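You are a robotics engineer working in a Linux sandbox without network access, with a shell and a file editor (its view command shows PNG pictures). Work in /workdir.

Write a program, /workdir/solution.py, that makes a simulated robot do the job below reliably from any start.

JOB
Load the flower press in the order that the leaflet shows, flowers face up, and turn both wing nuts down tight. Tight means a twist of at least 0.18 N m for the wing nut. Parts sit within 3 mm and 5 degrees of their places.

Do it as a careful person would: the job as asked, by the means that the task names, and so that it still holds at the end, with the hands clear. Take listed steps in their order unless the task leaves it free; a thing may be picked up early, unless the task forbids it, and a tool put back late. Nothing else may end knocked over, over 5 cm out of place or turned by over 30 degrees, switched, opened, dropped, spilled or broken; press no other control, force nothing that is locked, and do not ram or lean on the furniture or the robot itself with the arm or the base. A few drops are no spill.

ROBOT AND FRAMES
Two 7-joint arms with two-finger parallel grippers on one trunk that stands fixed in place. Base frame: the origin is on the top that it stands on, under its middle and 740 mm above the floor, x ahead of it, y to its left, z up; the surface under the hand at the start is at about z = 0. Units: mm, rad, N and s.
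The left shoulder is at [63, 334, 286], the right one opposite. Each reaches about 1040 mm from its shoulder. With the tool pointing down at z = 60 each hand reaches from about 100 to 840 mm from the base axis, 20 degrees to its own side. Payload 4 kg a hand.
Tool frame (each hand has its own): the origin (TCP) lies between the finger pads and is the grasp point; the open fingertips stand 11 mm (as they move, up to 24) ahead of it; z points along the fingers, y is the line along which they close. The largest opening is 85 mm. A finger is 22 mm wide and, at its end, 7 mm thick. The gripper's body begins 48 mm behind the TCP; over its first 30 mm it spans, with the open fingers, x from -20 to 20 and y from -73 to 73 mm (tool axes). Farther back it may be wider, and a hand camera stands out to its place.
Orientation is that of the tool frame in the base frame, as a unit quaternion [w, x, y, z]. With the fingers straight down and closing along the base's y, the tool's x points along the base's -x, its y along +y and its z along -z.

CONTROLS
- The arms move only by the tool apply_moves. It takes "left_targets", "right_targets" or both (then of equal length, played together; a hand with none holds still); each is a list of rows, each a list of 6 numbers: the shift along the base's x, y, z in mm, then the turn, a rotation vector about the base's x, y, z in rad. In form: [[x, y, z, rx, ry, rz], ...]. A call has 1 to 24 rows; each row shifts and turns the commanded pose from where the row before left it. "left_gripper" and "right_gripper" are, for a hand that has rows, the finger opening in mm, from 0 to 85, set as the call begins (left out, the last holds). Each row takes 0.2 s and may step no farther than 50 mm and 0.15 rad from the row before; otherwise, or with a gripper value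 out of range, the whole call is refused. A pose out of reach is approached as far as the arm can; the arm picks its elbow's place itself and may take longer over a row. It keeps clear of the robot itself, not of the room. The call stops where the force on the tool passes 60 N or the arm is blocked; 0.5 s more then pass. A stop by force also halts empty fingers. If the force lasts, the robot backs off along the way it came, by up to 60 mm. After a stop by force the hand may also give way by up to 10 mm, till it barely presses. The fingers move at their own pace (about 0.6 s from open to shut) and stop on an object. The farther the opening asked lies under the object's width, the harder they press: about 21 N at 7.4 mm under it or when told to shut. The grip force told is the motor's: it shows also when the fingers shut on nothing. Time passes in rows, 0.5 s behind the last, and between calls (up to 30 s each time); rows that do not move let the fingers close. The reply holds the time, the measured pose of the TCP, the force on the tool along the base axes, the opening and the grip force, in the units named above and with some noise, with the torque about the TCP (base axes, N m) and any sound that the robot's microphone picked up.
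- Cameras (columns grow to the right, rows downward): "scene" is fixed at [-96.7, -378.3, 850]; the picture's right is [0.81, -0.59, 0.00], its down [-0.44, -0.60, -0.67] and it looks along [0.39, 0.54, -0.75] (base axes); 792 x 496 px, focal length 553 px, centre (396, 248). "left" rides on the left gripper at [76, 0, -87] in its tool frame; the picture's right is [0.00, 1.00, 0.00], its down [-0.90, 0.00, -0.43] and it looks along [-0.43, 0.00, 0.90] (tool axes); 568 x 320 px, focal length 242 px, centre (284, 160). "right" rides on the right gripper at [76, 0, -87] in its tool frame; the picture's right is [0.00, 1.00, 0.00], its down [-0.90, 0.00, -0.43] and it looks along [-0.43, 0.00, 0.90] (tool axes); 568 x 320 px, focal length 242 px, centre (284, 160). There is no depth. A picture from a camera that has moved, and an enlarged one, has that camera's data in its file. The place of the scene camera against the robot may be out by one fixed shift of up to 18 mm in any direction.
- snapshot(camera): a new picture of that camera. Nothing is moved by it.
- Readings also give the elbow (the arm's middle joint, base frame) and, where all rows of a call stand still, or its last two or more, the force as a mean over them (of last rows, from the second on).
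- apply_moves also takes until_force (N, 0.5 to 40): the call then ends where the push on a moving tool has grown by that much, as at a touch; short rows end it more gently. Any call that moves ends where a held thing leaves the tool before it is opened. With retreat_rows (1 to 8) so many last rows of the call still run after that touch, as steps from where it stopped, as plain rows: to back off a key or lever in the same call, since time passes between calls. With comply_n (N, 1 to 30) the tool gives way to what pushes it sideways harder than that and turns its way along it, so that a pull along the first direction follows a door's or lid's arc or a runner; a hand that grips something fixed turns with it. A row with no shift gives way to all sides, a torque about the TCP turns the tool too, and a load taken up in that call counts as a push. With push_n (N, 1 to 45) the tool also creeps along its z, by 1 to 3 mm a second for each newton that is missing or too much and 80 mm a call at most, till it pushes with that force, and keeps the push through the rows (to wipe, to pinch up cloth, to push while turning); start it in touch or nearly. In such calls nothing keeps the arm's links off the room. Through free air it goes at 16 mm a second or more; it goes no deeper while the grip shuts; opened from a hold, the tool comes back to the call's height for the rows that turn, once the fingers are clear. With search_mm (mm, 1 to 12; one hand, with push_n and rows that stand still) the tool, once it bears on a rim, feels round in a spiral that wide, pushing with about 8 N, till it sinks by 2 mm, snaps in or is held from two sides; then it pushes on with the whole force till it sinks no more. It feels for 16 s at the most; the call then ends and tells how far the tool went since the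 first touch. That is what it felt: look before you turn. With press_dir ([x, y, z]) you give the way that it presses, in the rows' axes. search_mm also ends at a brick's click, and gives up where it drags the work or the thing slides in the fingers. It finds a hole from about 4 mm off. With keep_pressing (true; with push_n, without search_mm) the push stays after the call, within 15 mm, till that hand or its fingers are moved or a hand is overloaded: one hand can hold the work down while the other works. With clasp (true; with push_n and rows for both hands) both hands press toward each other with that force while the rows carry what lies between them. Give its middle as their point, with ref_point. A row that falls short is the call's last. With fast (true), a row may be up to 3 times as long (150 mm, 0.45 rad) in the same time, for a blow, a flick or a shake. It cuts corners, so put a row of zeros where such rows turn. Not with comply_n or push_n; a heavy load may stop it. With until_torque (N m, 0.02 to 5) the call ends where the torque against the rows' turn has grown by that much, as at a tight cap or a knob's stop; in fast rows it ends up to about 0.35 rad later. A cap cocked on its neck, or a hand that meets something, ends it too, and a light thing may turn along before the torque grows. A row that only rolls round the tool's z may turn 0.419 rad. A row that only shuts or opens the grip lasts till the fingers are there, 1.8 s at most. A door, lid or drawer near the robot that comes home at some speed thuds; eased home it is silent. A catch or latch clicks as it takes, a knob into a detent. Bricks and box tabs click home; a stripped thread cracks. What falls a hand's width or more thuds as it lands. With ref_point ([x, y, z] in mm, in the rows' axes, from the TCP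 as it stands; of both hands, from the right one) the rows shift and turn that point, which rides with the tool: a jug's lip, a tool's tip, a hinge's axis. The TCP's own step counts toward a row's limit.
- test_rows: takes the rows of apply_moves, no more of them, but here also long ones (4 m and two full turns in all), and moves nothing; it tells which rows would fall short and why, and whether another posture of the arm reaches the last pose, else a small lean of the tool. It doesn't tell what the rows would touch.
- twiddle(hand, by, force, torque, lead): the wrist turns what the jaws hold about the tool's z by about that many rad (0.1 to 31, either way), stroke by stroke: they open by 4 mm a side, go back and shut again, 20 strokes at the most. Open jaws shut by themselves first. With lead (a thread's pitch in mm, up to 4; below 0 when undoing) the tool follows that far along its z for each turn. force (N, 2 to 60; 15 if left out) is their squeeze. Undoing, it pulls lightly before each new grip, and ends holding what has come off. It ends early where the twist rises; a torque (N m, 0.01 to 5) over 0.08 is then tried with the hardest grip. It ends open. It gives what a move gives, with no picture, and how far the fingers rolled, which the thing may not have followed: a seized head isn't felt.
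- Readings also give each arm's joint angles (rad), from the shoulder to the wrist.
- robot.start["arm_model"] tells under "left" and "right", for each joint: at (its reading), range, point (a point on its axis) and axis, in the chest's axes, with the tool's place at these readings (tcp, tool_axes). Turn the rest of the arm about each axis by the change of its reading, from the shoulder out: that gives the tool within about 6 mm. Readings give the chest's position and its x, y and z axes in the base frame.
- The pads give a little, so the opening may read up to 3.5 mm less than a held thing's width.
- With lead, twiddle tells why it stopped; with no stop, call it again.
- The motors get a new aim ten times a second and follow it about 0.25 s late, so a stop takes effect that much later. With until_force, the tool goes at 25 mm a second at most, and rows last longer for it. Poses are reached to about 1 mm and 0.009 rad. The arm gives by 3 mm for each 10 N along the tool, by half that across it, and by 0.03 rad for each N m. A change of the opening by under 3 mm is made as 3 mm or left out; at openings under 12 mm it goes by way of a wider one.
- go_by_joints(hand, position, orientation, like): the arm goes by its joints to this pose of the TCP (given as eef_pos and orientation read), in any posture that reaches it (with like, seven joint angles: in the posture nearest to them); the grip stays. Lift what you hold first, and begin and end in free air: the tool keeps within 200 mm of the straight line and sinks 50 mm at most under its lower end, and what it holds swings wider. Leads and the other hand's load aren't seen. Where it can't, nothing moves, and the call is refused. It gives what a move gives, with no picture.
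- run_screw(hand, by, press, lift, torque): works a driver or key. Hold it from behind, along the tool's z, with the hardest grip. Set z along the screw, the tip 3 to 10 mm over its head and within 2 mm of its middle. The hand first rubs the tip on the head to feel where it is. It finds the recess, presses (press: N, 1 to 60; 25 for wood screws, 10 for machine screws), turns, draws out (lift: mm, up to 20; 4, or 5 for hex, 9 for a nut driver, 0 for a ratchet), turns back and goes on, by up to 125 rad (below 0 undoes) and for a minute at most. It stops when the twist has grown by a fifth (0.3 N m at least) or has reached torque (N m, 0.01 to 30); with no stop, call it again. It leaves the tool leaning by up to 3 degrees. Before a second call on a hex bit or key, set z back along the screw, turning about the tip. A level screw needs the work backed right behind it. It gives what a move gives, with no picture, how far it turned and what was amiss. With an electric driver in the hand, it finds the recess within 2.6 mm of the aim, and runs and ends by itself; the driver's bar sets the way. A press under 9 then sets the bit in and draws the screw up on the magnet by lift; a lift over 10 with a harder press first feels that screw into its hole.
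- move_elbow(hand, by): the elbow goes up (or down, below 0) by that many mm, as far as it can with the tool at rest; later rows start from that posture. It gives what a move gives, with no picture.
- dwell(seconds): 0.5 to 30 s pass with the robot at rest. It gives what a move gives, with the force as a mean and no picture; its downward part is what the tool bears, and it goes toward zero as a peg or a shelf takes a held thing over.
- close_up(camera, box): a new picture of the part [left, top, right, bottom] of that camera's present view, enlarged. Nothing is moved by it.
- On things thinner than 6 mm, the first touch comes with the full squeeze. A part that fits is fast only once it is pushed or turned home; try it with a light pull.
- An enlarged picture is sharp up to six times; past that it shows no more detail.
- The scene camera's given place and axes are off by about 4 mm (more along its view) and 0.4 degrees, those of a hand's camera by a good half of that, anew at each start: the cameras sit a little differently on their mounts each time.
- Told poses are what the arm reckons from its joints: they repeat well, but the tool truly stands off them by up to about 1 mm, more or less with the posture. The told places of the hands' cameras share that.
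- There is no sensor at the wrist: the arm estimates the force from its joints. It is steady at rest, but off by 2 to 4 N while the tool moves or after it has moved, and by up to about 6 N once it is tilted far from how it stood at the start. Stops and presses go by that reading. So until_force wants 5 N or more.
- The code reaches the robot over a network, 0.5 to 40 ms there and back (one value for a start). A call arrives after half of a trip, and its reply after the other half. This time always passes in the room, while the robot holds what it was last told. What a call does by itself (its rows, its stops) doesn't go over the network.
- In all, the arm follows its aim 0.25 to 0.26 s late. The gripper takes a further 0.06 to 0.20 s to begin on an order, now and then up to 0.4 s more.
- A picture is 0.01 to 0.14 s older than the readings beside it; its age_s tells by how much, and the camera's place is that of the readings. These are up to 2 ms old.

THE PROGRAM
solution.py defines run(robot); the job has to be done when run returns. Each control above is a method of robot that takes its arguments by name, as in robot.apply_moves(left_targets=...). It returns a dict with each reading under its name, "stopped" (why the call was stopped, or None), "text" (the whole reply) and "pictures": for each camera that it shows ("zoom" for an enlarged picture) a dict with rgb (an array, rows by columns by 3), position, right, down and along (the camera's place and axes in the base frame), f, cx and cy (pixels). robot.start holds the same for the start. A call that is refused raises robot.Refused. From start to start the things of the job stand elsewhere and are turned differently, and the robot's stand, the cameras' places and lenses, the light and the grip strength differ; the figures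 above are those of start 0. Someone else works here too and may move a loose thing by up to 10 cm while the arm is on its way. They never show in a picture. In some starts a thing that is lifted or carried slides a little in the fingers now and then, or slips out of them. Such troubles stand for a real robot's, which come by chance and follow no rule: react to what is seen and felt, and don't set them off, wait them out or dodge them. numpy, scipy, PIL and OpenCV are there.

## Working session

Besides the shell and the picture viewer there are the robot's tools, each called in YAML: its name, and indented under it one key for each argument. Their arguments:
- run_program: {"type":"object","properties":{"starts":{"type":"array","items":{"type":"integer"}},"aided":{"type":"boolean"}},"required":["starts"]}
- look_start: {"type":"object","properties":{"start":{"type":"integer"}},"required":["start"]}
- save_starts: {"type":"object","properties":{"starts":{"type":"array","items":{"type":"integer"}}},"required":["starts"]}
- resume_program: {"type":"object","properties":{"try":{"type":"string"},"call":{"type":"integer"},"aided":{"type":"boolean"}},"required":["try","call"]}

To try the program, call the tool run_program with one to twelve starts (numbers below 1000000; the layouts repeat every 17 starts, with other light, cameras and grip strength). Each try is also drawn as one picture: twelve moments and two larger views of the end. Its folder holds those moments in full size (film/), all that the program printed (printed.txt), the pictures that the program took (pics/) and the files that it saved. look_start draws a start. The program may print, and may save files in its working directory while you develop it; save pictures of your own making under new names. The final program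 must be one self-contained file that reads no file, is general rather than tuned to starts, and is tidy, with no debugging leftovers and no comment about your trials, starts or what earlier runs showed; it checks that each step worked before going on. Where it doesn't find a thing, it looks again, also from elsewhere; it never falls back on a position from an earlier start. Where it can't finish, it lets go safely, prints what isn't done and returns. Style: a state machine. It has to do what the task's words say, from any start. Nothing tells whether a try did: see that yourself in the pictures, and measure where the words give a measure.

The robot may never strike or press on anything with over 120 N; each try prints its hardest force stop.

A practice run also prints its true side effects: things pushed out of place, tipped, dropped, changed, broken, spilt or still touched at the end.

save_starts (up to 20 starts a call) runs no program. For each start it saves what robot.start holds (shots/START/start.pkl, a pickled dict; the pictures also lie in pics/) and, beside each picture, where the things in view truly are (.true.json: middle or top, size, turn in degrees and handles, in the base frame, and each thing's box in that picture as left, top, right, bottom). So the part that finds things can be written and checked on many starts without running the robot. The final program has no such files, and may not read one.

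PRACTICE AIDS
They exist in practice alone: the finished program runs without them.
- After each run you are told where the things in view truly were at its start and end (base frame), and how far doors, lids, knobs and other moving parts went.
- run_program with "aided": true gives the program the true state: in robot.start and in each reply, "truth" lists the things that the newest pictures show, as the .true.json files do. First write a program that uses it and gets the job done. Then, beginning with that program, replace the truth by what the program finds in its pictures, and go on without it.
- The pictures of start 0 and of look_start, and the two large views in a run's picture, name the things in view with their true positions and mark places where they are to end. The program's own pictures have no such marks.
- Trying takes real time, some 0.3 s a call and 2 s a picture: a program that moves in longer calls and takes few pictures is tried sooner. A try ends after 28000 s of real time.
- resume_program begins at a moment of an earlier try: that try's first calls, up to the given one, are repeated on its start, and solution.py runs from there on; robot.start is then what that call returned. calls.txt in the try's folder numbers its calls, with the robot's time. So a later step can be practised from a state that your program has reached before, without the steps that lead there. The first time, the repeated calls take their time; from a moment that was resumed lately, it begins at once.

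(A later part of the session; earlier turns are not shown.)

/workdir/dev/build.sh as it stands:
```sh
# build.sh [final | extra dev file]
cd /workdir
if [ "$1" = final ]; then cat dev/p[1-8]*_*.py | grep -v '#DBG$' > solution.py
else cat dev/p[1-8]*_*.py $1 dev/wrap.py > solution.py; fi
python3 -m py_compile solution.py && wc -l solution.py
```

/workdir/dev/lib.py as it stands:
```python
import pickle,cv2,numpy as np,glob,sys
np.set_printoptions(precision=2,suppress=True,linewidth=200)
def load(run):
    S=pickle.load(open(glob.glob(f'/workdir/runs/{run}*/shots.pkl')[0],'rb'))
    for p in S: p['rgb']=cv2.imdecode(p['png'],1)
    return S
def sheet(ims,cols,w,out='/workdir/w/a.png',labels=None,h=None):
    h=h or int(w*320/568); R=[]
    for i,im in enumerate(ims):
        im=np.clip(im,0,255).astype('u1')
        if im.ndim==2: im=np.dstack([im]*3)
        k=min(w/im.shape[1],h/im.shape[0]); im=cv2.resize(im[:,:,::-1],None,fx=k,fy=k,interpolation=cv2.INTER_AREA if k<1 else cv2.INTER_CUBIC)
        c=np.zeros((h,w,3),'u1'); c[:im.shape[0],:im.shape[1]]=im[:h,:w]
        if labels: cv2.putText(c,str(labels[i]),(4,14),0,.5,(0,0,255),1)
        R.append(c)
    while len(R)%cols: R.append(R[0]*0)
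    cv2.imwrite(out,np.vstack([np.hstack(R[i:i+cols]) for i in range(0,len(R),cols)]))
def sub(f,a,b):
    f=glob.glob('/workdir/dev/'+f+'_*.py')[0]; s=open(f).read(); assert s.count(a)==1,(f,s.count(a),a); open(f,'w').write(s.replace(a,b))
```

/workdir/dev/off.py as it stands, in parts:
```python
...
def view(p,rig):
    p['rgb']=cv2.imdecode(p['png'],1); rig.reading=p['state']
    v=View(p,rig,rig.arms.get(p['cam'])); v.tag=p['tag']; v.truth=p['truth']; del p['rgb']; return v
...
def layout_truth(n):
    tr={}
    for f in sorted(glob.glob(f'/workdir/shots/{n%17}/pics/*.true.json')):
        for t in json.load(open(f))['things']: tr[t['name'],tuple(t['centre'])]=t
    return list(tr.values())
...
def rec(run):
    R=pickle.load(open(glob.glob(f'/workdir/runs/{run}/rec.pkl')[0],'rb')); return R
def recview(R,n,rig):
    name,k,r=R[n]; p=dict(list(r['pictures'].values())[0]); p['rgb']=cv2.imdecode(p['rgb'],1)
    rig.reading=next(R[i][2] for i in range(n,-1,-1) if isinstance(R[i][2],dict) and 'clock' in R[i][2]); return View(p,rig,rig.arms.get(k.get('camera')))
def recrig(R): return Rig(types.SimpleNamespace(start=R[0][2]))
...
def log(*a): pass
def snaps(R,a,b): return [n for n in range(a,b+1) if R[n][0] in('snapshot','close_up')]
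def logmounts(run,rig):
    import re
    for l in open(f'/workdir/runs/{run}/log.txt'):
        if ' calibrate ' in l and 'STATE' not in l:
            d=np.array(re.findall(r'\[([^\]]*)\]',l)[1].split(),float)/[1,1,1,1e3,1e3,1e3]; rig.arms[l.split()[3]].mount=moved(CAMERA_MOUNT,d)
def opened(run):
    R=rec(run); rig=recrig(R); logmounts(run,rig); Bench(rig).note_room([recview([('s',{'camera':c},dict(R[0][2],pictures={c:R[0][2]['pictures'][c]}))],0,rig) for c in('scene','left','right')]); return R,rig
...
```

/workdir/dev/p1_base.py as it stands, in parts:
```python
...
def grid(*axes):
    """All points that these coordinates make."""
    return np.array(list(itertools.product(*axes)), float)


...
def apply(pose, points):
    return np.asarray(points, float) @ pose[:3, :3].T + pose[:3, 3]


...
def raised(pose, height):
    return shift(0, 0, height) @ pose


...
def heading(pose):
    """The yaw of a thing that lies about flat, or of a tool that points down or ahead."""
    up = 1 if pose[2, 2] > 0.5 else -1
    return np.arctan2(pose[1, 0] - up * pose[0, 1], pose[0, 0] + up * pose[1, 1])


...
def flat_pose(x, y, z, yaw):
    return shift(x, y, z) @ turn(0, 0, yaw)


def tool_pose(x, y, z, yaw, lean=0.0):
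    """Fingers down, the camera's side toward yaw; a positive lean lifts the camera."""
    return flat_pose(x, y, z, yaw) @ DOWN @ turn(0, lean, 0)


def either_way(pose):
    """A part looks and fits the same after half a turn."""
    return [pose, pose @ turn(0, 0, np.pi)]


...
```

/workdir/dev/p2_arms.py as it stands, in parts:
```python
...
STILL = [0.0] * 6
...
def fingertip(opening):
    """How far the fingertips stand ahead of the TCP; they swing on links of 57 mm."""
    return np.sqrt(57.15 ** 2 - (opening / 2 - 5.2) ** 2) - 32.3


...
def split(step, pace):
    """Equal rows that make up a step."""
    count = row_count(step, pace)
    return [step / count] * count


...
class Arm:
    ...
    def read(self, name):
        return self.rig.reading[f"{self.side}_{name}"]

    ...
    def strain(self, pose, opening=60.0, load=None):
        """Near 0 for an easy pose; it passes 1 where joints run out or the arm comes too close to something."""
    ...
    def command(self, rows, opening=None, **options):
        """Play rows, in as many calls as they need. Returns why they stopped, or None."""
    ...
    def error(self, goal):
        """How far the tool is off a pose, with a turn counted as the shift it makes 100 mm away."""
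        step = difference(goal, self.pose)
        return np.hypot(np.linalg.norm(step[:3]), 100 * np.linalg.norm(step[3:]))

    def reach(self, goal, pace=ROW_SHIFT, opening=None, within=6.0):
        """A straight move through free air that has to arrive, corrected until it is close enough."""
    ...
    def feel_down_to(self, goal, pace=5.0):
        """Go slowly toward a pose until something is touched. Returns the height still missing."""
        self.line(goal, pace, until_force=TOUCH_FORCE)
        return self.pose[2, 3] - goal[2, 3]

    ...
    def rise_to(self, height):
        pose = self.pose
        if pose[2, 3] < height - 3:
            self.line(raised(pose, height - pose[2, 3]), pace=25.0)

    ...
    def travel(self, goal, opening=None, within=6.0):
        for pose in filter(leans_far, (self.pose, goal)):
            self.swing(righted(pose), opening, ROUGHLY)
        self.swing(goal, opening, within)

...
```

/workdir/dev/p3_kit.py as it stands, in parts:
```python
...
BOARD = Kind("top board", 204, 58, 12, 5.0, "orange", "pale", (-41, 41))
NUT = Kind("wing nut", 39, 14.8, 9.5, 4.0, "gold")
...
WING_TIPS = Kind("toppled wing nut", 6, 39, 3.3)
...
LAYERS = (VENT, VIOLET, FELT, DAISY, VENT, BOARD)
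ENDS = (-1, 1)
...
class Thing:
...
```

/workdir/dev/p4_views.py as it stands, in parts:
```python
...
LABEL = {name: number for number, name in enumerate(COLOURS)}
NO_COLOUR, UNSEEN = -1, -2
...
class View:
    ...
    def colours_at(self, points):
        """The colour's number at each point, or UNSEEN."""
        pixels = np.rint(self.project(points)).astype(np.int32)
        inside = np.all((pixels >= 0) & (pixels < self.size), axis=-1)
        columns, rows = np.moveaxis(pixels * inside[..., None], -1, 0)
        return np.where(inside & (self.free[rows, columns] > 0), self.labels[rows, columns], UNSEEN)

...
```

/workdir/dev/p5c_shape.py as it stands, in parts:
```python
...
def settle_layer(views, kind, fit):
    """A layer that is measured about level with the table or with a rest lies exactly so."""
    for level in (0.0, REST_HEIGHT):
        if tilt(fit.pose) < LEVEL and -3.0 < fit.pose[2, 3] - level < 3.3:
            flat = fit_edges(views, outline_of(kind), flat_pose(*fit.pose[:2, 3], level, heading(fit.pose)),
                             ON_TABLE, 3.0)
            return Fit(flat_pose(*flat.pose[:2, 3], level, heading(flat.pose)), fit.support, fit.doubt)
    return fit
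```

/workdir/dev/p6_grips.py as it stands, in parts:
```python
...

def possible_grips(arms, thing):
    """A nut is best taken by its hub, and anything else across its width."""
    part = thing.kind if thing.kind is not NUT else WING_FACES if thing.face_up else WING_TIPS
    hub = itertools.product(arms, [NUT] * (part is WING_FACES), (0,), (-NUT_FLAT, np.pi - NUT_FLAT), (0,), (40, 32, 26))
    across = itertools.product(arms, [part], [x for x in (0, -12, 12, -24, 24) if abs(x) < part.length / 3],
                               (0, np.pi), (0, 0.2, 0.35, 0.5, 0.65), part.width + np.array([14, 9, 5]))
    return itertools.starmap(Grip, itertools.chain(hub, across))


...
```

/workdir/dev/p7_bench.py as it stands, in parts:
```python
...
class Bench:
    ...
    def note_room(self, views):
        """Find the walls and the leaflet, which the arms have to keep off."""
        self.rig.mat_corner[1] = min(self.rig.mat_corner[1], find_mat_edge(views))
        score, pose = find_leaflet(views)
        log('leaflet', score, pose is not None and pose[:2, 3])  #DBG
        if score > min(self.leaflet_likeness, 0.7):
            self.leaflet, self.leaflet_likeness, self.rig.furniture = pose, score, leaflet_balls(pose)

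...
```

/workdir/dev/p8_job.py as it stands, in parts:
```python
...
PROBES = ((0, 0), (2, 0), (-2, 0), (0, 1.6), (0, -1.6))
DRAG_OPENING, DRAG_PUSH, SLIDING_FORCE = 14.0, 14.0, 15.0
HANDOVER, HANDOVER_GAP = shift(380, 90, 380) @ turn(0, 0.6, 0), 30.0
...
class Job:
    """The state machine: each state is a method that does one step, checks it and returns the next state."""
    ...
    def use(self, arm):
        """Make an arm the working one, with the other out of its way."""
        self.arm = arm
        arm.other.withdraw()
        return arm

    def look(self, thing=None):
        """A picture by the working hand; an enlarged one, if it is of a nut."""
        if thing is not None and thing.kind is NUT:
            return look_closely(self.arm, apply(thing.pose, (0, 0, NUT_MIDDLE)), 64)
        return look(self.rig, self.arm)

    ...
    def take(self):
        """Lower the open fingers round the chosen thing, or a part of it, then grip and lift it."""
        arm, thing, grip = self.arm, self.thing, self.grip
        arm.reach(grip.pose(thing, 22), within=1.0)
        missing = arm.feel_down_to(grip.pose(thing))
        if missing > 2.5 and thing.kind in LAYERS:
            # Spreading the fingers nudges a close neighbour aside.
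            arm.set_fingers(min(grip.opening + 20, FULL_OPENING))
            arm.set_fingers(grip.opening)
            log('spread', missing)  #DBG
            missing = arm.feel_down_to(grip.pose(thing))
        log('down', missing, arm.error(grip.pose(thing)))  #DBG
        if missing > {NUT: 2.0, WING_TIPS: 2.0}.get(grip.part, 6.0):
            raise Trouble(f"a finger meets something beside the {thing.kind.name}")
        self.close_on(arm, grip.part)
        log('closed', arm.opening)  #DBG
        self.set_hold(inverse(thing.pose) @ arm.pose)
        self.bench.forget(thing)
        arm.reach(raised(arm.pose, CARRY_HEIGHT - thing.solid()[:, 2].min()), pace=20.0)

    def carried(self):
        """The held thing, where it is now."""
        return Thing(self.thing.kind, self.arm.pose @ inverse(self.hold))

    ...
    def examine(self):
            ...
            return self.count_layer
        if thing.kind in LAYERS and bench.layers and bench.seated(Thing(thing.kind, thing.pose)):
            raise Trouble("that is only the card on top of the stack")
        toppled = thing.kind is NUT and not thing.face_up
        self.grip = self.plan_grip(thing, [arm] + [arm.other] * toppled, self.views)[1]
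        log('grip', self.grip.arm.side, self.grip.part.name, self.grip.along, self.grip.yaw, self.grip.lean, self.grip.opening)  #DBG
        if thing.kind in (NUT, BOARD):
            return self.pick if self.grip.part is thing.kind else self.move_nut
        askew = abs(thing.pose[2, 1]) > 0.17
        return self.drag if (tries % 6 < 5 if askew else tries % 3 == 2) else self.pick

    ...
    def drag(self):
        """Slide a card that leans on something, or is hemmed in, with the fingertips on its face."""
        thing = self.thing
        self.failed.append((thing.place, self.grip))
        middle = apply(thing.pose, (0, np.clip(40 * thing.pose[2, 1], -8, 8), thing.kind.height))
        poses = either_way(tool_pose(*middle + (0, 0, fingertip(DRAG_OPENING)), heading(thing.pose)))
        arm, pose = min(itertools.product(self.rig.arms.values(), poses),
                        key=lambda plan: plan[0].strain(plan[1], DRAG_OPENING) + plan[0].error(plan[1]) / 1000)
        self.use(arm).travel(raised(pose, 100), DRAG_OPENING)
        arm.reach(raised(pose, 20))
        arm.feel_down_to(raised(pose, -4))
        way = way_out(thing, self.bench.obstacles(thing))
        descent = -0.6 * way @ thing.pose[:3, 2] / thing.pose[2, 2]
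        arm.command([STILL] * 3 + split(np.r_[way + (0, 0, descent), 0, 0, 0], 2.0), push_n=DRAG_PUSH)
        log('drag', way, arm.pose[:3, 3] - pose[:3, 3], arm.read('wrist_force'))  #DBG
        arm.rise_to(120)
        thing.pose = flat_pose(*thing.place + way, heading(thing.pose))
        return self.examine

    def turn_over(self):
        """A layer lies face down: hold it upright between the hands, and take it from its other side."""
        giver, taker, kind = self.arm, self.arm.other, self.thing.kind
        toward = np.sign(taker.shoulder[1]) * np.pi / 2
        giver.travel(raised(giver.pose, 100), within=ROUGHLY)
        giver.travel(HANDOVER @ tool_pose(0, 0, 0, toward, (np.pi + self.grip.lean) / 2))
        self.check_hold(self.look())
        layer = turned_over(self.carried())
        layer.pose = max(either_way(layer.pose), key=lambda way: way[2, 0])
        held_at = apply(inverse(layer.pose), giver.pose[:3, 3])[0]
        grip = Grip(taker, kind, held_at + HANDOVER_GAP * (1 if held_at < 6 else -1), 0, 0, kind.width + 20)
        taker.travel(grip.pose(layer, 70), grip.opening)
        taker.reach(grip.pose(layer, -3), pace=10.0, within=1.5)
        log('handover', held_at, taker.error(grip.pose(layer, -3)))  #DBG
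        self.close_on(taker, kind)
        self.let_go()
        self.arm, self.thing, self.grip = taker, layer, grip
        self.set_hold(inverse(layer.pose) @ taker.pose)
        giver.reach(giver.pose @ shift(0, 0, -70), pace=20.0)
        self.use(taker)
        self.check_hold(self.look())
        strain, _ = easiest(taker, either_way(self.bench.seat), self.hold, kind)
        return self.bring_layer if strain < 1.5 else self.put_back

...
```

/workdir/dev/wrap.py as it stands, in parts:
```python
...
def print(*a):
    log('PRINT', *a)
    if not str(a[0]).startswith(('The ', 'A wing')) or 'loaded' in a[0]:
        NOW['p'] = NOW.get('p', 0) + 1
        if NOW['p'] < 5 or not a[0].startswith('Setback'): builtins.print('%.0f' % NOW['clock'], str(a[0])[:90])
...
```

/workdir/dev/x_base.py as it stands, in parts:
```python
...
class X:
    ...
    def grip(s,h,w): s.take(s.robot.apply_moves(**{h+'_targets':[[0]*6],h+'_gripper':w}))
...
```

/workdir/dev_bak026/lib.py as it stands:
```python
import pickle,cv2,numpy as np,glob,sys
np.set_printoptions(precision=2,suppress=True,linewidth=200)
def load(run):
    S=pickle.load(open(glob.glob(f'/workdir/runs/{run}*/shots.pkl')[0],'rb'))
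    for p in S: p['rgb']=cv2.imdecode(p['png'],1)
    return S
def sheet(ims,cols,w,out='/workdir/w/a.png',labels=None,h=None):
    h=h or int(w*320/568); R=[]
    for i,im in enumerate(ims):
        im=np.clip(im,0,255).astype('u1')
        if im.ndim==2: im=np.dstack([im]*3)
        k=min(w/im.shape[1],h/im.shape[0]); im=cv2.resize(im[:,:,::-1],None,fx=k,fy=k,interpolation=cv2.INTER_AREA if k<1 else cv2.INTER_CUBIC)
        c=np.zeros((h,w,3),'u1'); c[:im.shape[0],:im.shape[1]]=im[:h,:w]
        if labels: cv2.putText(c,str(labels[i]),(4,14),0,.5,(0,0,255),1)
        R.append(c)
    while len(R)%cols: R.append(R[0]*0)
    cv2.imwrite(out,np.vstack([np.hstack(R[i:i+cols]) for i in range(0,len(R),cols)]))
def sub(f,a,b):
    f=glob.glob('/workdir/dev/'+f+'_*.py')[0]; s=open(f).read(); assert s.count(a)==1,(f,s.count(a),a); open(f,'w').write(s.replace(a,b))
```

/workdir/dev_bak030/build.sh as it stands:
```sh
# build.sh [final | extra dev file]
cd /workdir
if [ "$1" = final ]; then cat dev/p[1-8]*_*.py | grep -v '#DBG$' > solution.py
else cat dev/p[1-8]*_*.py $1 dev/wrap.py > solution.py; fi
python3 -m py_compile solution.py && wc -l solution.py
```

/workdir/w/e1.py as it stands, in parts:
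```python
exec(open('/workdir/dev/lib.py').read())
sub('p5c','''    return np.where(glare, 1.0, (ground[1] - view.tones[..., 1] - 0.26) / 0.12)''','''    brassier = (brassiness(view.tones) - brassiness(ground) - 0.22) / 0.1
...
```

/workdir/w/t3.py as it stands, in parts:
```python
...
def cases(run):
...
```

```bash
cd /workdir; sed -n '/ 486 /,$p' runs/030_start156/log.txt | grep -v "STATE\|leaflet\| hold \| press \|regrip\|stroke\|flange\|closed\|STOP" | cut -c1-230 | head -64; echo; for f in runs/02[2-7]_start*/log.txt runs/030_start*/log.txt; do awk -v f=$f '/ measure /{k=$4} / down /&&!/nut down/{d=$4; getline; while($0~/STOP|flange/) getline; if(k!="wing" && d>1.5) print f,k,d,$3,$4,$5,$6,$7,$8}' $f; done | sort -k3 -n
```

```text
 486  591 measure felt pad 0.95 0.10 [427.3  398.78  14.42] [101.89   5.76] True
 486  591 grip left felt pad 0 0 0 68
 490  601 drag [38.94  8.22 -0.  ] [36.1   7.39 -3.12] [-6.3, -0.9, 15.7]
 497  606 measure felt pad 0.93 0.09 [461.74 405.15  12.  ] [97.77  0.  ] True
 497  606 grip left felt pad 0 0 0 59
 500  609 measure felt pad 0.78 0.09 [462.05 405.22  12.  ] [97.87  0.  ] True
 504  613 spread 7.57
 505  614 down 7.47 7.48
 505  614 PRINT Setback: a finger meets something beside the felt pad
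 511  620 survey [328.01  64.62   0.22] ('vent', [404.0, 412.0], 1.0, True) ('felt', [463.0, 406.0], 1.0, True) ('wing', [127.0, -57.0], 1.0, True) ('dais', [359.0, -199.0], 1.0, True) ('top ', [537.0, -298.0], 1.0, True) ('wing',
 511  620 choose felt pad [462.94 406.44  10.  ] True 2.46 left felt pad 12 0 0 68
 518  629 measure felt pad 0.94 0.09 [461.51 404.69  12.  ] [97.77  0.  ] True
 518  629 grip left felt pad 12 0 0 59
 521  631 measure felt pad 0.96 0.08 [461.46 404.94  12.  ] [97.78  0.  ] True
 525  636 spread 7.67
 526  637 down 7.47 7.54
 526  637 PRINT Setback: a finger meets something beside the felt pad
 532  641 survey [328.01  64.62   0.22] ('vent', [403.0, 412.0], 1.0, True) ('felt', [463.0, 405.0], 1.0, True) ('dais', [359.0, -200.0], 1.0, True) ('top ', [536.0, -299.0], 1.0, True) ('wing', [147.0, 150.0], 0.97, True) ('wing'
 532  641 choose felt pad [462.81 405.46  10.  ] True 3.62 left felt pad 0 0 0 68
 539  651 measure felt pad 0.94 0.08 [461.37 404.98  12.  ] [97.73  0.  ] True
 539  651 grip left felt pad 24 0 0 63
 543  660 drag [39.64  5.38 -0.  ] [39.23  5.92 -0.42] [-6.3, -0.9, 14.5]
 550  666 measure felt pad 0.93 0.11 [493.24 410.76  12.  ] [90.69  0.  ] True
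 550  666 grip left felt pad 0 0 0 63
 553  669 measure felt pad 0.89 0.09 [492.91 410.72  12.  ] [90.8  0. ] True
 557  674 spread 6.77
 558  675 down 6.97 7.02
 558  675 PRINT Setback: a finger meets something beside the felt pad
 564  681 survey [328.01  64.62   0.22] ('vent', [436.0, 422.0], 1.0, True) ('felt', [495.0, 412.0], 1.0, True) ('dais', [359.0, -199.0], 1.0, True) ('top ', [537.0, -298.0], 1.0, True) ('wing', [148.0, 149.0], 0.97, True) ('wing'
 564  681 choose felt pad [494.79 411.84  10.  ] True 2.49 left felt pad 12 0 0 68
 571  690 measure felt pad 0.95 0.10 [493.96 410.58  12.  ] [90.9  0. ] True
 571  690 grip left felt pad 12 0 0 59
 574  693 measure felt pad 0.89 0.06 [493.58 410.71  12.  ] [90.87  0.  ] True
 578  698 spread 7.77
 579  699 down 7.67 7.69
 579  699 PRINT Setback: a finger meets something beside the felt pad
 585  704 survey [328.01  64.62   0.22] ('vent', [436.0, 423.0], 1.0, True) ('felt', [494.0, 412.0], 1.0, True) ('dais', [359.0, -200.0], 1.0, True) ('top ', [536.0, -299.0], 1.0, True) ('wing', [144.0, 145.0], 1.0, True) ('wing',
 585  704 choose felt pad [494.26 412.01  10.  ] True 3.65 left felt pad 0 0 0 68
 592  713 measure felt pad 0.89 0.13 [493.69 410.77  12.  ] [90.9  0. ] True
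 592  713 grip left felt pad 0 0 0 59
 596  723 drag [40.    0.63 -0.  ] [41.41  0.63 -0.12] [-4.0, -1.8, 13.3]
 603  729 measure felt pad 0.93 0.09 [533.57 408.4   12.  ] [69.89  0.  ] True
 603  729 grip left felt pad 12 0 0 59
 606  731 measure felt pad 0.91 0.07 [534.17 408.36  12.  ] [69.95  0.  ] True
 610  736 spread 7.57
 611  737 down 7.87 7.93
 611  737 PRINT Setback: a finger meets something beside the felt pad
 617  742 survey [328.01  64.62   0.22] ('vent', [480.0, 439.0], 1.0, True) ('felt', [534.0, 409.0], 1.0, True) ('wing', [145.0, 150.0], 1.0, True) ('dais', [359.0, -199.0], 1.0, True) ('top ', [537.0, -298.0], 1.0, True) ('wing',
 617  742 choose felt pad [534.11 408.6   10.  ] True 2.31 left felt pad 0 0 0 68
 624  750 measure felt pad 0.95 0.08 [534.2  408.76  12.  ] [69.98  0.  ] True
 624  750 grip left felt pad 0 0 0 63
 627  752 measure felt pad 0.91 0.08 [534.32 408.68  12.  ] [70.01  0.  ] True
 631  757 spread 6.47
 632  758 down 6.67 6.71
 632  758 PRINT Setback: a finger meets something beside the felt pad
 638  763 survey [328.01  64.62   0.22] ('vent', [481.0, 440.0], 1.0, True) ('felt', [535.0, 409.0], 1.0, True) ('dais', [359.0, -200.0], 1.0, True) ('top ', [536.0, -299.0], 1.0, True) ('wing', [126.0, -64.0], 1.0, True) ('wing',
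 638  763 choose felt pad [535.4 409.4  10. ] True 3.71 left felt pad 0 0 0 68
 645  773 measure felt pad 0.95 0.09 [533.81 408.43  12.  ] [69.97  0.  ] True
 645  773 grip left felt pad 24 0 0 59
 649  782 drag [ 37.58 -13.7   -0.  ] [ 36.99 -11.83  -0.22] [-7.1, 2.6, 14.8]
 656  788 measure felt pad 0.91 0.25 [566.55 392.6   12.  ] [45.14  0.  ] True
 656  788 grip left felt pad 0 0 0 59
 659  791 measure felt pad 0.92 0.18 [567.21 392.87  12.  ] [45.23  0.  ] True
 662  794 down 2.07 2.28

runs/025_start122/log.txt violet 2.07 closed 54.00    
runs/030_start156/log.txt felt 2.07 closed 54.30    
runs/030_start156/log.txt violet 4.50 PRINT Setback: the fingers did not
runs/030_start156/log.txt violet 4.70 PRINT Setback: the fingers did not
runs/030_start156/log.txt violet 5.90 PRINT Setback: the fingers did not
runs/030_start156/log.txt violet 6.30 PRINT Setback: a finger meets something
runs/030_start156/log.txt violet 6.30 PRINT Setback: a finger meets something
runs/030_start156/log.txt violet 6.47 PRINT Setback: a finger meets something
runs/030_start156/log.txt felt 6.67 PRINT Setback: a finger meets something
runs/030_start156/log.txt felt 6.97 PRINT Setback: a finger meets something
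runs/030_start156/log.txt violet 7.37 PRINT Setback: a finger meets something
runs/030_start156/log.txt violet 7.37 PRINT Setback: a finger meets something
runs/030_start156/log.txt felt 7.47 PRINT Setback: a finger meets something
runs/030_start156/log.txt felt 7.47 PRINT Setback: a finger meets something
runs/030_start156/log.txt felt 7.47 PRINT Setback: a finger meets something
runs/030_start156/log.txt felt 7.67 PRINT Setback: a finger meets something
runs/030_start156/log.txt felt 7.67 PRINT Setback: a finger meets something
runs/030_start156/log.txt felt 7.87 PRINT Setback: a finger meets something
runs/030_start162/log.txt vent 8.87 PRINT Setback: a finger meets something
runs/024_start113/log.txt violet 13.07 PRINT Setback: a finger meets something
runs/024_start113/log.txt violet 13.17 PRINT Setback: a finger meets something
```

```bash
cd /workdir; cat > w/t1.py <<'E'
exec(open('/workdir/dev/off.py').read())
R,rig=opened('030_start156')
ims=[];L=[]
for n in (321,344,406,439,486,497)+tuple(snaps(R,510,700)[2::6])[:6]:
    v=recview(R,n,rig); ims.append(v.rgb); L.append(n)
sheet(ims,3,568,labels=L)
E
python3 w/t1.py
```

```text
(no output)
```

View /workdir/w/a.png

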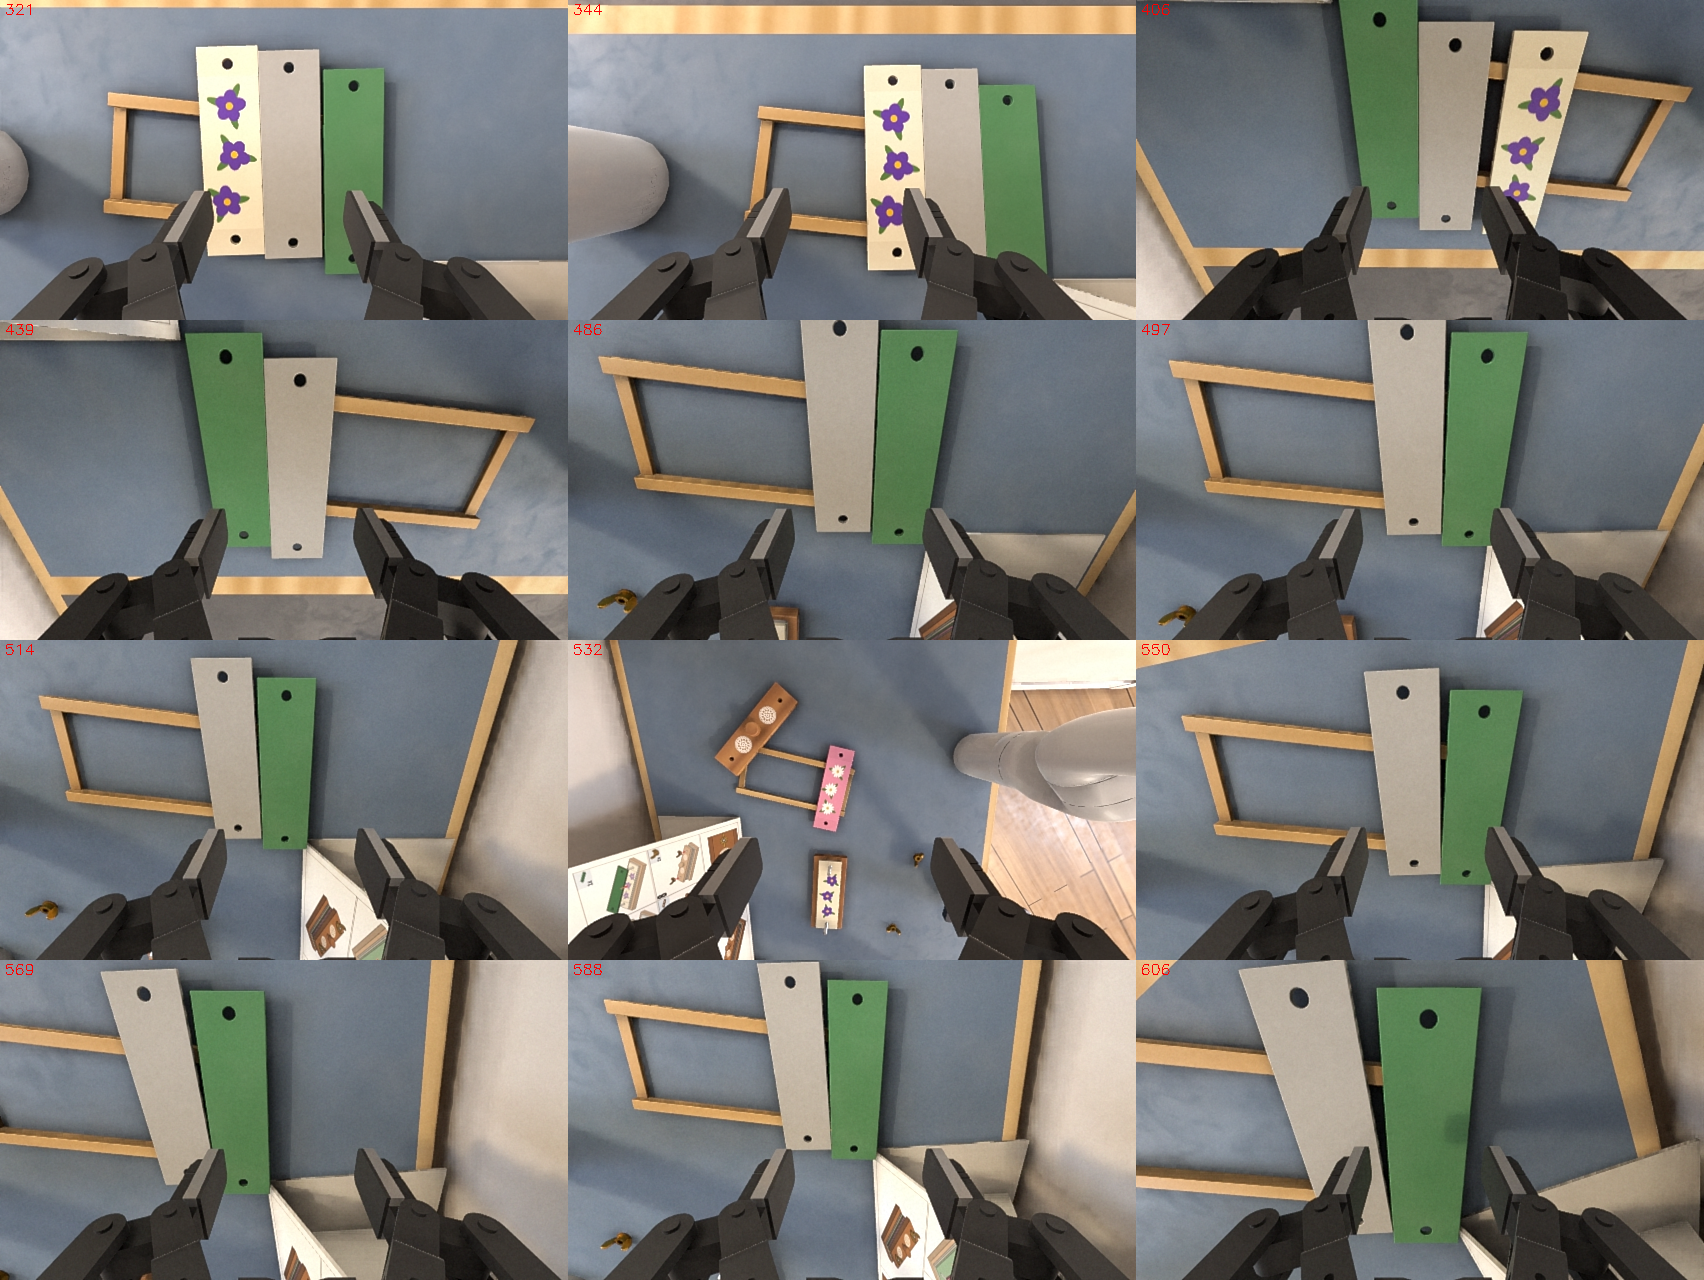

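```bash
cd /workdir; ls runs/030_start156 runs/030_start156/film | head -40; cat runs/030_start156/printed.txt; ls runs | tail -30; python3 - <<'E'
exec(open('/workdir/dev/off.py').read())
for t in layout_truth(156): print(t)
E
```

```text
runs/030_start156:
calls.txt
film
film.png
log.txt
pics
printed.txt
rec.pkl
solution.py

runs/030_start156/film:
00_0s.png
01_67s.png
02_172s.png
03_300s.png
04_422s.png
05_582s.png
06_704s.png
07_991s.png
08_1158s.png
09_1352s.png
10_1634s.png
11_1814s.png
150 Setback: the fingers did not close on the violet blotter as they should
188 Setback: the fingers did not close on the violet blotter as they should
223 Setback: the fingers did not close on the violet blotter as they should
259 Setback: a finger meets something beside the violet blotter
1814 The press is loaded and both wing nuts are tight.
027_start142
027_start143
027_start144
027_start145
027_start146
027_start147
027_start148
027_start149
027_start150
028_start141
028_start144
028_start150
028_start32
028_start33
029_start11
029_start141
029_start144
029_start2
030_start151
030_start152
030_start153
030_start154
030_start155
030_start156
030_start157
030_start158
030_start159
030_start160
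030_start161
030_start162
{'name': 'press base', 'centre': [328.0, 64.0, 30.0], 'size': [204.0, 80.0, 59.0], 'yaw': -85.0, 'tilt': 0, 'foot_top_z': [0.0, 59.0], 'box': [314, 207, 452, 272]}
{'name': 'vent card', 'centre': [445.0, -205.0, 14.0], 'size': [190.0, 54.0, 4.0], 'yaw': -93.0, 'tilt': 0, 'foot_top_z': [12.0, 16.0], 'box': [505, 170, 632, 232]}
{'name': 'violet blotter', 'centre': [220.0, 375.0, 14.0], 'size': [190.0, 54.0, 4.0], 'yaw': -85.0, 'tilt': 0, 'foot_top_z': [12.0, 16.0], 'box': [103, 243, 233, 292]}
{'name': 'felt pad', 'centre': [396.0, 390.0, 14.0], 'size': [190.0, 54.0, 4.0], 'yaw': -85.0, 'tilt': 0, 'foot_top_z': [12.0, 16.0], 'box': [126, 135, 252, 181]}
{'name': 'daisy blotter', 'centre': [357.0, -200.0, 14.0], 'size': [190.0, 54.0, 4.0], 'yaw': -93.0, 'tilt': 0, 'foot_top_z': [12.0, 16.0], 'box': [492, 222, 622, 287]}
{'name': 'vent card', 'centre': [308.0, 382.0, 14.0], 'size': [190.0, 54.0, 4.0], 'yaw': -85.0, 'tilt': 0, 'foot_top_z': [12.0, 16.0], 'box': [115, 188, 243, 235]}
{'name': 'top board', 'centre': [536.0, -301.0, 26.0], 'size': [204.0, 58.0, 34.0], 'yaw': 58.0, 'tilt': 5, 'foot_top_z': [0.0, 52.0], 'box': [584, 131, 698, 215]}
{'name': 'wing nut', 'centre': [143.0, 146.0, 11.0], 'size': [39.0, 21.0, 21.0], 'yaw': 176.0, 'tilt': 0, 'foot_top_z': [0.0, 21.0], 'box': [297, 335, 311, 361]}
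{'name': 'wing nut', 'centre': [125.0, -65.0, 11.0], 'size': [39.0, 21.0, 21.0], 'yaw': -105.0, 'tilt': 0, 'foot_top_z': [0.0, 21.0], 'box': [429, 381, 454, 396]}
{'name': 'flower press leaflet', 'centre': [615.0, 129.0, 133.0], 'size': [420.0, 193.0, 265.0], 'yaw': -79.0, 'tilt': 0, 'foot_top_z': [0.0, 265.0], 'box': [227, 0, 529, 122]}
{'name': 'slatted rest', 'centre': [445.0, -205.0, 6.0], 'size': [112.0, 250.0, 12.0], 'yaw': -93.0, 'tilt': 0, 'foot_top_z': [0.0, 12.0], 'box': [514, 129, 612, 288]}
{'name': 'slatted rest', 'centre': [308.0, 382.0, 6.0], 'size': [112.0, 250.0, 12.0], 'yaw': -85.0, 'tilt': 0, 'foot_top_z': [0.0, 12.0], 'box': [128, 133, 230, 296]}
```

View /workdir/runs/030_start156/film.png

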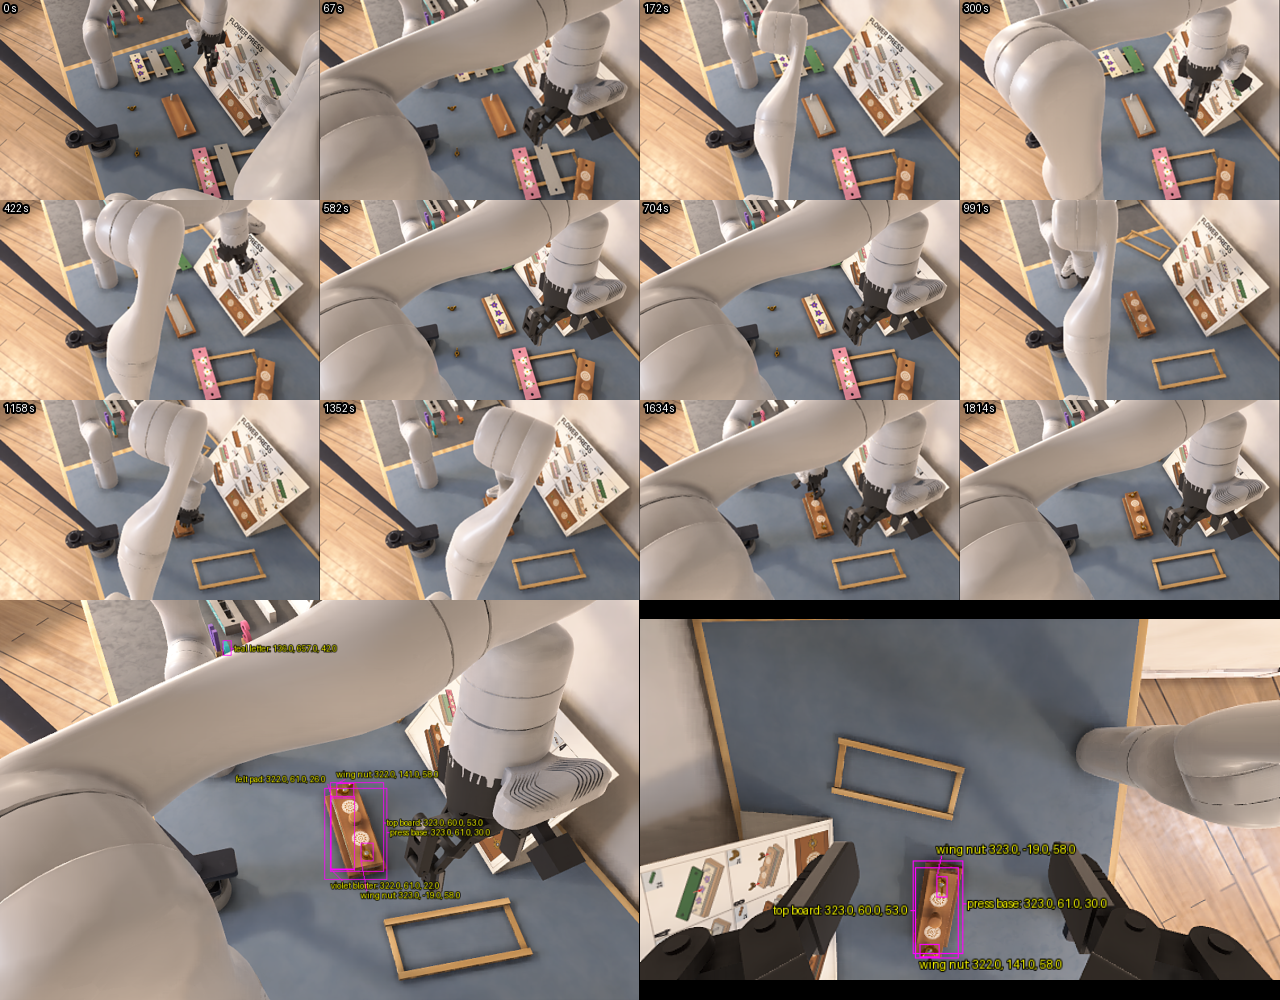

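```bash
cd /workdir
grep -H " drag " runs/02[0-7]_start*/log.txt runs/030*/log.txt | grep -v STATE | cut -d: -f1 | uniq -c
cat > w/e2.py <<'E'
exec(open('/workdir/dev/lib.py').read())
sub('p5c','-3.0 < fit.pose[2, 3] - level < 3.3','-3.0 < fit.pose[2, 3] - level < 4.3')
sub('p8','{NUT: 2.0, WING_TIPS: 2.0}.get(grip.part, 6.0)','{NUT: 2.0, WING_TIPS: 2.0, BOARD: 6.0}.get(grip.part, 3.5)')
sub('p8','''        askew = abs(thing.pose[2, 1]) > 0.17
''','''        if thing.on_rest:
            return self.part_cards if tries % 2 and crowded_side(self.views, thing) else self.pick
        askew = abs(thing.pose[2, 1]) > 0.17
''')
sub('p8','''        thing = self.thing
        self.failed.append((thing.place, self.grip))
        middle = apply(thing.pose, (0, np.clip(40 * thing.pose[2, 1], -8, 8), thing.kind.height))
        poses = either_way(tool_pose(*middle + (0, 0, fingertip(DRAG_OPENING)), heading(thing.pose)))
        arm, pose = min(itertools.product(self.rig.arms.values(), poses),
                        key=lambda plan: plan[0].strain(plan[1], DRAG_OPENING) + plan[0].error(plan[1]) / 1000)
        self.use(arm).travel(raised(pose, 100), DRAG_OPENING)
        arm.reach(raised(pose, 20))
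        arm.feel_down_to(raised(pose, -4))
''','''        thing = self.thing
        arm = self.touch_face(np.clip(40 * thing.pose[2, 1], -8, 8))
''')
sub('p8','''        log('drag', way, arm.pose[:3, 3] - pose[:3, 3], arm.read('wrist_force'))  #DBG''','''        log('drag', way, arm.pose[:3, 3], arm.read('wrist_force'))  #DBG''')
sub('p8','''    def turn_over(self):''','''    def part_cards(self):
        """Two cards touch on a rest, which a drag would take along: press a finger on each, and spread them."""
        arm = self.touch_face(crowded_side(self.views, self.thing) * self.thing.kind.width / 2)
        for opening in np.linspace(DRAG_OPENING, SPREAD_OPENING, 4):
            arm.command([STILL] * 4, opening, push_n=DRAG_PUSH, keep_pressing=True)
            log('part', arm.opening, arm.pose[:3, 3], arm.read('wrist_force'))  #DBG
        arm.rise_to(120)
        return self.examine

    def turn_over(self):''')
sub('p8','''    def carried(self):''','''    def touch_face(self, across):
        """Set one hand's fingertips on the chosen card, so far beside its middle. Returns that arm."""
        thing = self.thing
        self.failed.append((thing.place, self.grip))
        point = apply(thing.pose, (0, across, thing.kind.height))
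        poses = either_way(tool_pose(*point + (0, 0, fingertip(DRAG_OPENING)), heading(thing.pose)))
        arm, pose = min(itertools.product(self.rig.arms.values(), poses),
                        key=lambda plan: plan[0].strain(plan[1], DRAG_OPENING) + plan[0].error(plan[1]) / 1000)
        self.use(arm).travel(raised(pose, 100), DRAG_OPENING)
        arm.reach(raised(pose, 20))
        arm.feel_down_to(raised(pose, -4))
        return arm

    def carried(self):''')
sub('p8','DRAG_OPENING, DRAG_PUSH, SLIDING_FORCE = 14.0, 14.0, 15.0','DRAG_OPENING, SPREAD_OPENING = 14.0, 50.0\nDRAG_PUSH, SLIDING_FORCE = 14.0, 15.0')
sub('p6','''def possible_grips(''','''def crowded_side(views, thing):
    """The side of a card (-1 or 1) on which another one leaves a finger no room, or else 0."""
    def share(side):
        strip = apply(thing.pose, grid(np.linspace(-30, 30, 7), side * np.array([34, 37]), (thing.kind.height,)))
        labels = np.hstack([view.colours_at(strip) for view in views])
        return np.isin(labels, [LABEL[kind.colour] for kind in LAYERS[:-1]]).sum() / max(np.sum(labels != UNSEEN), 7)

    return max((0, *ENDS), key=lambda side: share(side) if side else 0.4)


def possible_grips(''')
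E
python3 w/e2.py
cat > w/t4.py <<'E'
exec(open('/workdir/w/t3.py').read().split('def job')[0])
def job(run):
    cv2.setNumThreads(1); out=[]
    for n,state,kind,p,a,sup,views in cases(run):
        if state=='examine' and p[2]==12:
            out.append((run,n,kind.name,crowded_side(views,Thing(kind,flat_pose(*p,np.radians(a[0]))))))
    return out
runs=[os.path.basename(r) for r in sorted(glob.glob('runs/027_start*')+glob.glob('runs/030_start*'))]
with mp.Pool(2) as P: O=sum(P.map(job,runs),[])
print(len(O)); [print(o) for o in O if o[3] or '156' in o[0]]
E
python3 w/t4.py
```

```text
      6 runs/020_start0/log.txt
     12 runs/021_start0/log.txt
      9 runs/024_start103/log.txt
      4 runs/024_start104/log.txt
      6 runs/024_start106/log.txt
      1 runs/024_start112/log.txt
      1 runs/024_start113/log.txt
      4 runs/024_start114/log.txt
      1 runs/025_start116/log.txt
      1 runs/025_start119/log.txt
      1 runs/026_start130/log.txt
      4 runs/026_start137/log.txt
      1 runs/027_start144/log.txt
      6 runs/030_start156/log.txt
      2 runs/030_start162/log.txt
155
('030_start156', 80, 'vent card', 0)
('030_start156', 114, 'violet blotter', 0)
('030_start156', 139, 'violet blotter', -1)
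('030_start156', 168, 'violet blotter', -1)
('030_start156', 196, 'violet blotter', -1)
('030_start156', 223, 'violet blotter', -1)
('030_start156', 274, 'violet blotter', -1)
('030_start156', 297, 'violet blotter', -1)
('030_start156', 321, 'violet blotter', -1)
('030_start156', 344, 'violet blotter', -1)
('030_start156', 371, 'violet blotter', -1)
('030_start156', 392, 'violet blotter', -1)
('030_start156', 406, 'violet blotter', 0)
('030_start156', 439, 'felt pad', 1)
('030_start156', 463, 'felt pad', 1)
('030_start156', 497, 'felt pad', 1)
('030_start156', 518, 'felt pad', 1)
('030_start156', 539, 'felt pad', 1)
('030_start156', 550, 'felt pad', 1)
('030_start156', 571, 'felt pad', 1)
('030_start156', 592, 'felt pad', 1)
('030_start156', 603, 'felt pad', 1)
('030_start156', 624, 'felt pad', 1)
('030_start156', 645, 'felt pad', 1)
('030_start156', 656, 'felt pad', 0)
('030_start156', 699, 'daisy blotter', 0)
('030_start156', 741, 'vent card', 0)
```

```bash
cd /workdir; python3 - <<'E'
exec(open('/workdir/dev/lib.py').read())
sub('p8','if tries % 2 and crowded_side','if tries % 3 < 2 and crowded_side')
E
cat > dev/mkresume.py <<'E'
# mkresume.py RUN LAYERS STOP_AT -> dev/res.py: goes on from a resumed moment with known calibration
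exec(open('/workdir/dev/off.py').read())
import re
run,layers,stop=sys.argv[1],int(sys.argv[2]),int(sys.argv[3])
R=rec(run); rig=recrig(R); logmounts(run,rig)
l=[l for l in open(f'/workdir/runs/{run}/log.txt') if ' calibrate ' in l and 'STATE' not in l][-1]
p=np.array(re.findall(r'\[([^\]]*)\]',l)[0].split(),float)
l=[l for l in open(f'/workdir/runs/{run}/log.txt') if re.match(r' *\d+ +\d+ press ',l)][0]
yaw=np.radians(float(l.split(']')[1].split()[0]))
pics={k:{'f':v['f'],'cx':v['cx'],'cy':v['cy']} for k,v in R[0][2]['pictures'].items()}
open('/workdir/dev/res.py','w').write(f'''
def run(robot):
    robot.start = dict(robot.start, arm_model={R[0][2]['arm_model']!r}, pictures={{k: dict(v, rgb=np.zeros((320, 568, 3))) for k, v in {pics!r}.items()}})
    job = Job(robot); b = job.bench
    for s, m in {({s:a.mount.tolist() for s,a in rig.arms.items()})!r}.items():
        job.rig.arms[s].mount = np.array(m); job.rig.arms[s].calibrated = True
    b.press = flat_pose(*{p.tolist()!r}, {float(yaw)!r}); b.press_known = True; b.layers = {layers}; b.home = b.press
    def begin():
        b.note_room([look(job.rig, arm) for arm in (None, *job.rig.arms.values())])
        for arm in job.rig.arms.values(): arm.rise_to(200)
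        return job.survey
    job.begin = begin
    choose = job.choose
    job.choose = lambda: None if b.layers >= {stop} else choose()
    job.run()
''')
E
python3 dev/mkresume.py 030_start156 1 3; sh dev/build.sh dev/res.py; sed -n 288,291p runs/030_start156/calls.txt | cut -c1-200; grep -n "^ *28[3-9] " runs/030_start156/log.txt | cut -c1-150; echo; sed -n '/STATE begin/,$p' runs/030_start162/log.txt | grep "measure\|drag \|PRINT\|down" | cut -c1-140 | head -70
```

```text
2260 solution.py
288 358.7 s snapshot
289 358.8 s snapshot
290 362.9 s apply_moves
291 363.6 s apply_moves
134: 283  354 STOP apply_moves stopped in row 2 (left hand): the force on the tool changed by as much as was asked; the commanded pose now lies on the
135: 283  354 down 7.37 7.43
136: 283  354 PRINT Setback: a finger meets something beside the violet blotter
137: 283  354 STATE recover
138: 283  354 STATE survey
139: 289  358 leaflet 0.80 [524.25 102.62]
140: 289  358 survey [327.83  64.63   0.67] ('felt', [413.0, 397.0], 1.0, True) ('wing', [146.0, 149.0], 1.0, True) ('dais', [358.0, -199.0], 1.0, Tru
141: 289  358 STATE choose
142: 289  358 choose violet blotter [298.7  392.77  10.  ] True 8.66 left violet blotter 12 0 0 68
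143: 289  358 STATE examine

  68   97 measure vent card 0.96 0.07 [ 405.21 -207.31   12.  ] [105.38   0.  ] True
  71   99 measure vent card 0.95 0.07 [ 405.13 -207.34   12.  ] [105.36   0.  ] True
  74  103 down -0.53 0.68
  83  114 STOP apply_moves stopped in row 3 (right hand): the held thing left the tool; the commanded pose is now the measured one
  83  114 PRINT Setback: the right hand stopped in row 3 (right hand): the held thing left the tool
 103  139 measure vent card 0.94 0.09 [290.43  66.67  12.15] [100.88  24.21] True
 107  148 drag [-35.83  -6.89  -0.  ] [-31.88  -4.94  -9.4 ] [2.1, -1.2, 13.0]
 119  163 measure vent card 0.93 0.08 [281.01  65.49   9.73] [100.57  19.09] True
 123  173 drag [-37.16  -6.93  -0.  ] [-32.55  -3.04 -13.05] [6.1, -1.1, 14.2]
 130  179 measure vent card 0.96 0.08 [256.77  64.03   0.  ] [100.51   0.  ] True
 133  182 measure vent card 0.92 0.07 [256.57  63.98   0.  ] [100.47   0.  ] True
 138  186 down -0.13 0.70
 140  190 STOP apply_moves stopped in row 5 (right hand): the held thing left the tool; the commanded pose is now the measured one
 140  190 PRINT Setback: the right hand stopped in row 5 (right hand): the held thing left the tool
 141  190 STOP apply_moves stopped in row 1 (right hand): the held thing left the tool; the commanded pose is now the measured one
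 161  218 measure vent card 0.93 0.21 [320.66 383.23  12.  ] [112.75   0.  ] True
 164  221 measure vent card 0.90 0.15 [320.54 383.69  12.  ] [112.69   0.  ] True
 166  224 down 0.04 0.57
 187  244 PRINT The vent card is in the press.
 194  251 measure violet blotter 0.94 0.22 [239.6  349.28  12.  ] [112.71   0.  ] True
 197  254 measure violet blotter 0.91 0.11 [239.34 349.49  12.  ] [112.73   0.  ] True
 201  258 down -0.60 0.79
 220  277 PRINT The violet blotter is in the press.
 231  290 measure felt pad 0.92 0.10 [401.5  418.36  12.  ] [112.8   0. ] True
 234  292 measure felt pad 0.90 0.07 [401.39 418.37  12.  ] [112.85   0.  ] True
 236  294 down -0.03 0.80
 243  305 STOP apply_moves stopped in row 5 (left hand): the held thing left the tool; the commanded pose is now the measured one
 243  305 PRINT Setback: the left hand stopped in row 5 (left hand): the held thing left the tool
 263  328 measure felt pad 0.95 0.11 [450.36  74.57   0.  ] [100.09   0.  ] True
 266  330 measure felt pad 0.94 0.08 [450.38  74.71   0.  ] [100.1   0. ] True
 268  333 down -0.03 0.51
 291  357 PRINT The felt pad is in the press.
 302  371 measure daisy blotter 0.97 0.12 [ 320.08 -230.85   12.  ] [105.34   0.  ] True
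 305  373 measure daisy blotter 0.95 0.09 [ 320.19 -230.97   12.  ] [105.41   0.  ] True
 307  375 down 0.20 0.53
 332  402 PRINT The daisy blotter is in the press.
 340  409 measure vent card 0.97 0.09 [262.03  68.1    0.  ] [103.31   0.  ] True
 343  412 measure vent card 0.96 0.06 [261.91  68.12   0.  ] [103.32   0.  ] True
 349  419 down 8.87 8.88
 349  419 PRINT Setback: a finger meets something beside the vent card
 364  438 measure vent card 0.95 0.08 [261.8   68.19   0.  ] [103.42   0.  ] True
 367  441 measure vent card 0.92 0.07 [261.96  68.26   0.  ] [103.37   0.  ] True
 372  446 down 0.07 0.68
 406  474 PRINT The vent card is in the press.
 413  483 measure top board 0.97 0.17 [ 524.09 -318.21    8.06] [99.24  3.88] True
 416  486 measure top board 0.93 0.14 [ 524.18 -317.89    7.96] [99.26  4.07] True
 418  489 down -0.47 0.71
 422  494 STOP apply_moves stopped in row 4 (right hand): the held thing left the tool; the commanded pose is now the measured one
 422  494 PRINT Setback: the right hand stopped in row 4 (right hand): the held thing left the tool
 437  510 measure top board 0.95 0.23 [ 551.32 -279.54    9.09] [89.38  4.28] True
 440  513 measure top board 0.92 0.17 [ 551.29 -279.82    9.16] [89.42  4.42] True
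 444  517 down 0.64 1.03
 465  539 PRINT The top board is in the press.
 477  556 measure wing nut 0.89 0.00 [160.45 -35.6    0.  ] [152.86   0.  ] True
 480  560 measure wing nut 0.89 0.00 [160.31 -35.57   0.  ] [152.51   0.  ] True
 482  564 down 0.09 1.20
 497  579 nut down [361.22  -2.26  55.1 ] [2.4, -0.9, 0.4]
 838  942 PRINT A wing nut is tight.
 844  946 measure wing nut 0.91 0.00 [215.85 -63.05   0.  ] [92.15  0.  ] True
 848  952 measure wing nut 0.91 0.00 [215.93 -63.02   0.  ] [91.72  0.  ] True
 851  956 down -0.21 0.78
 870  973 nut down [336.07 157.24  55.2 ] [1.7, 0.3, 0.3]
1203 1328 PRINT A wing nut is tight.
1207 1334 PRINT The press is loaded and both wing nuts are tight.
```

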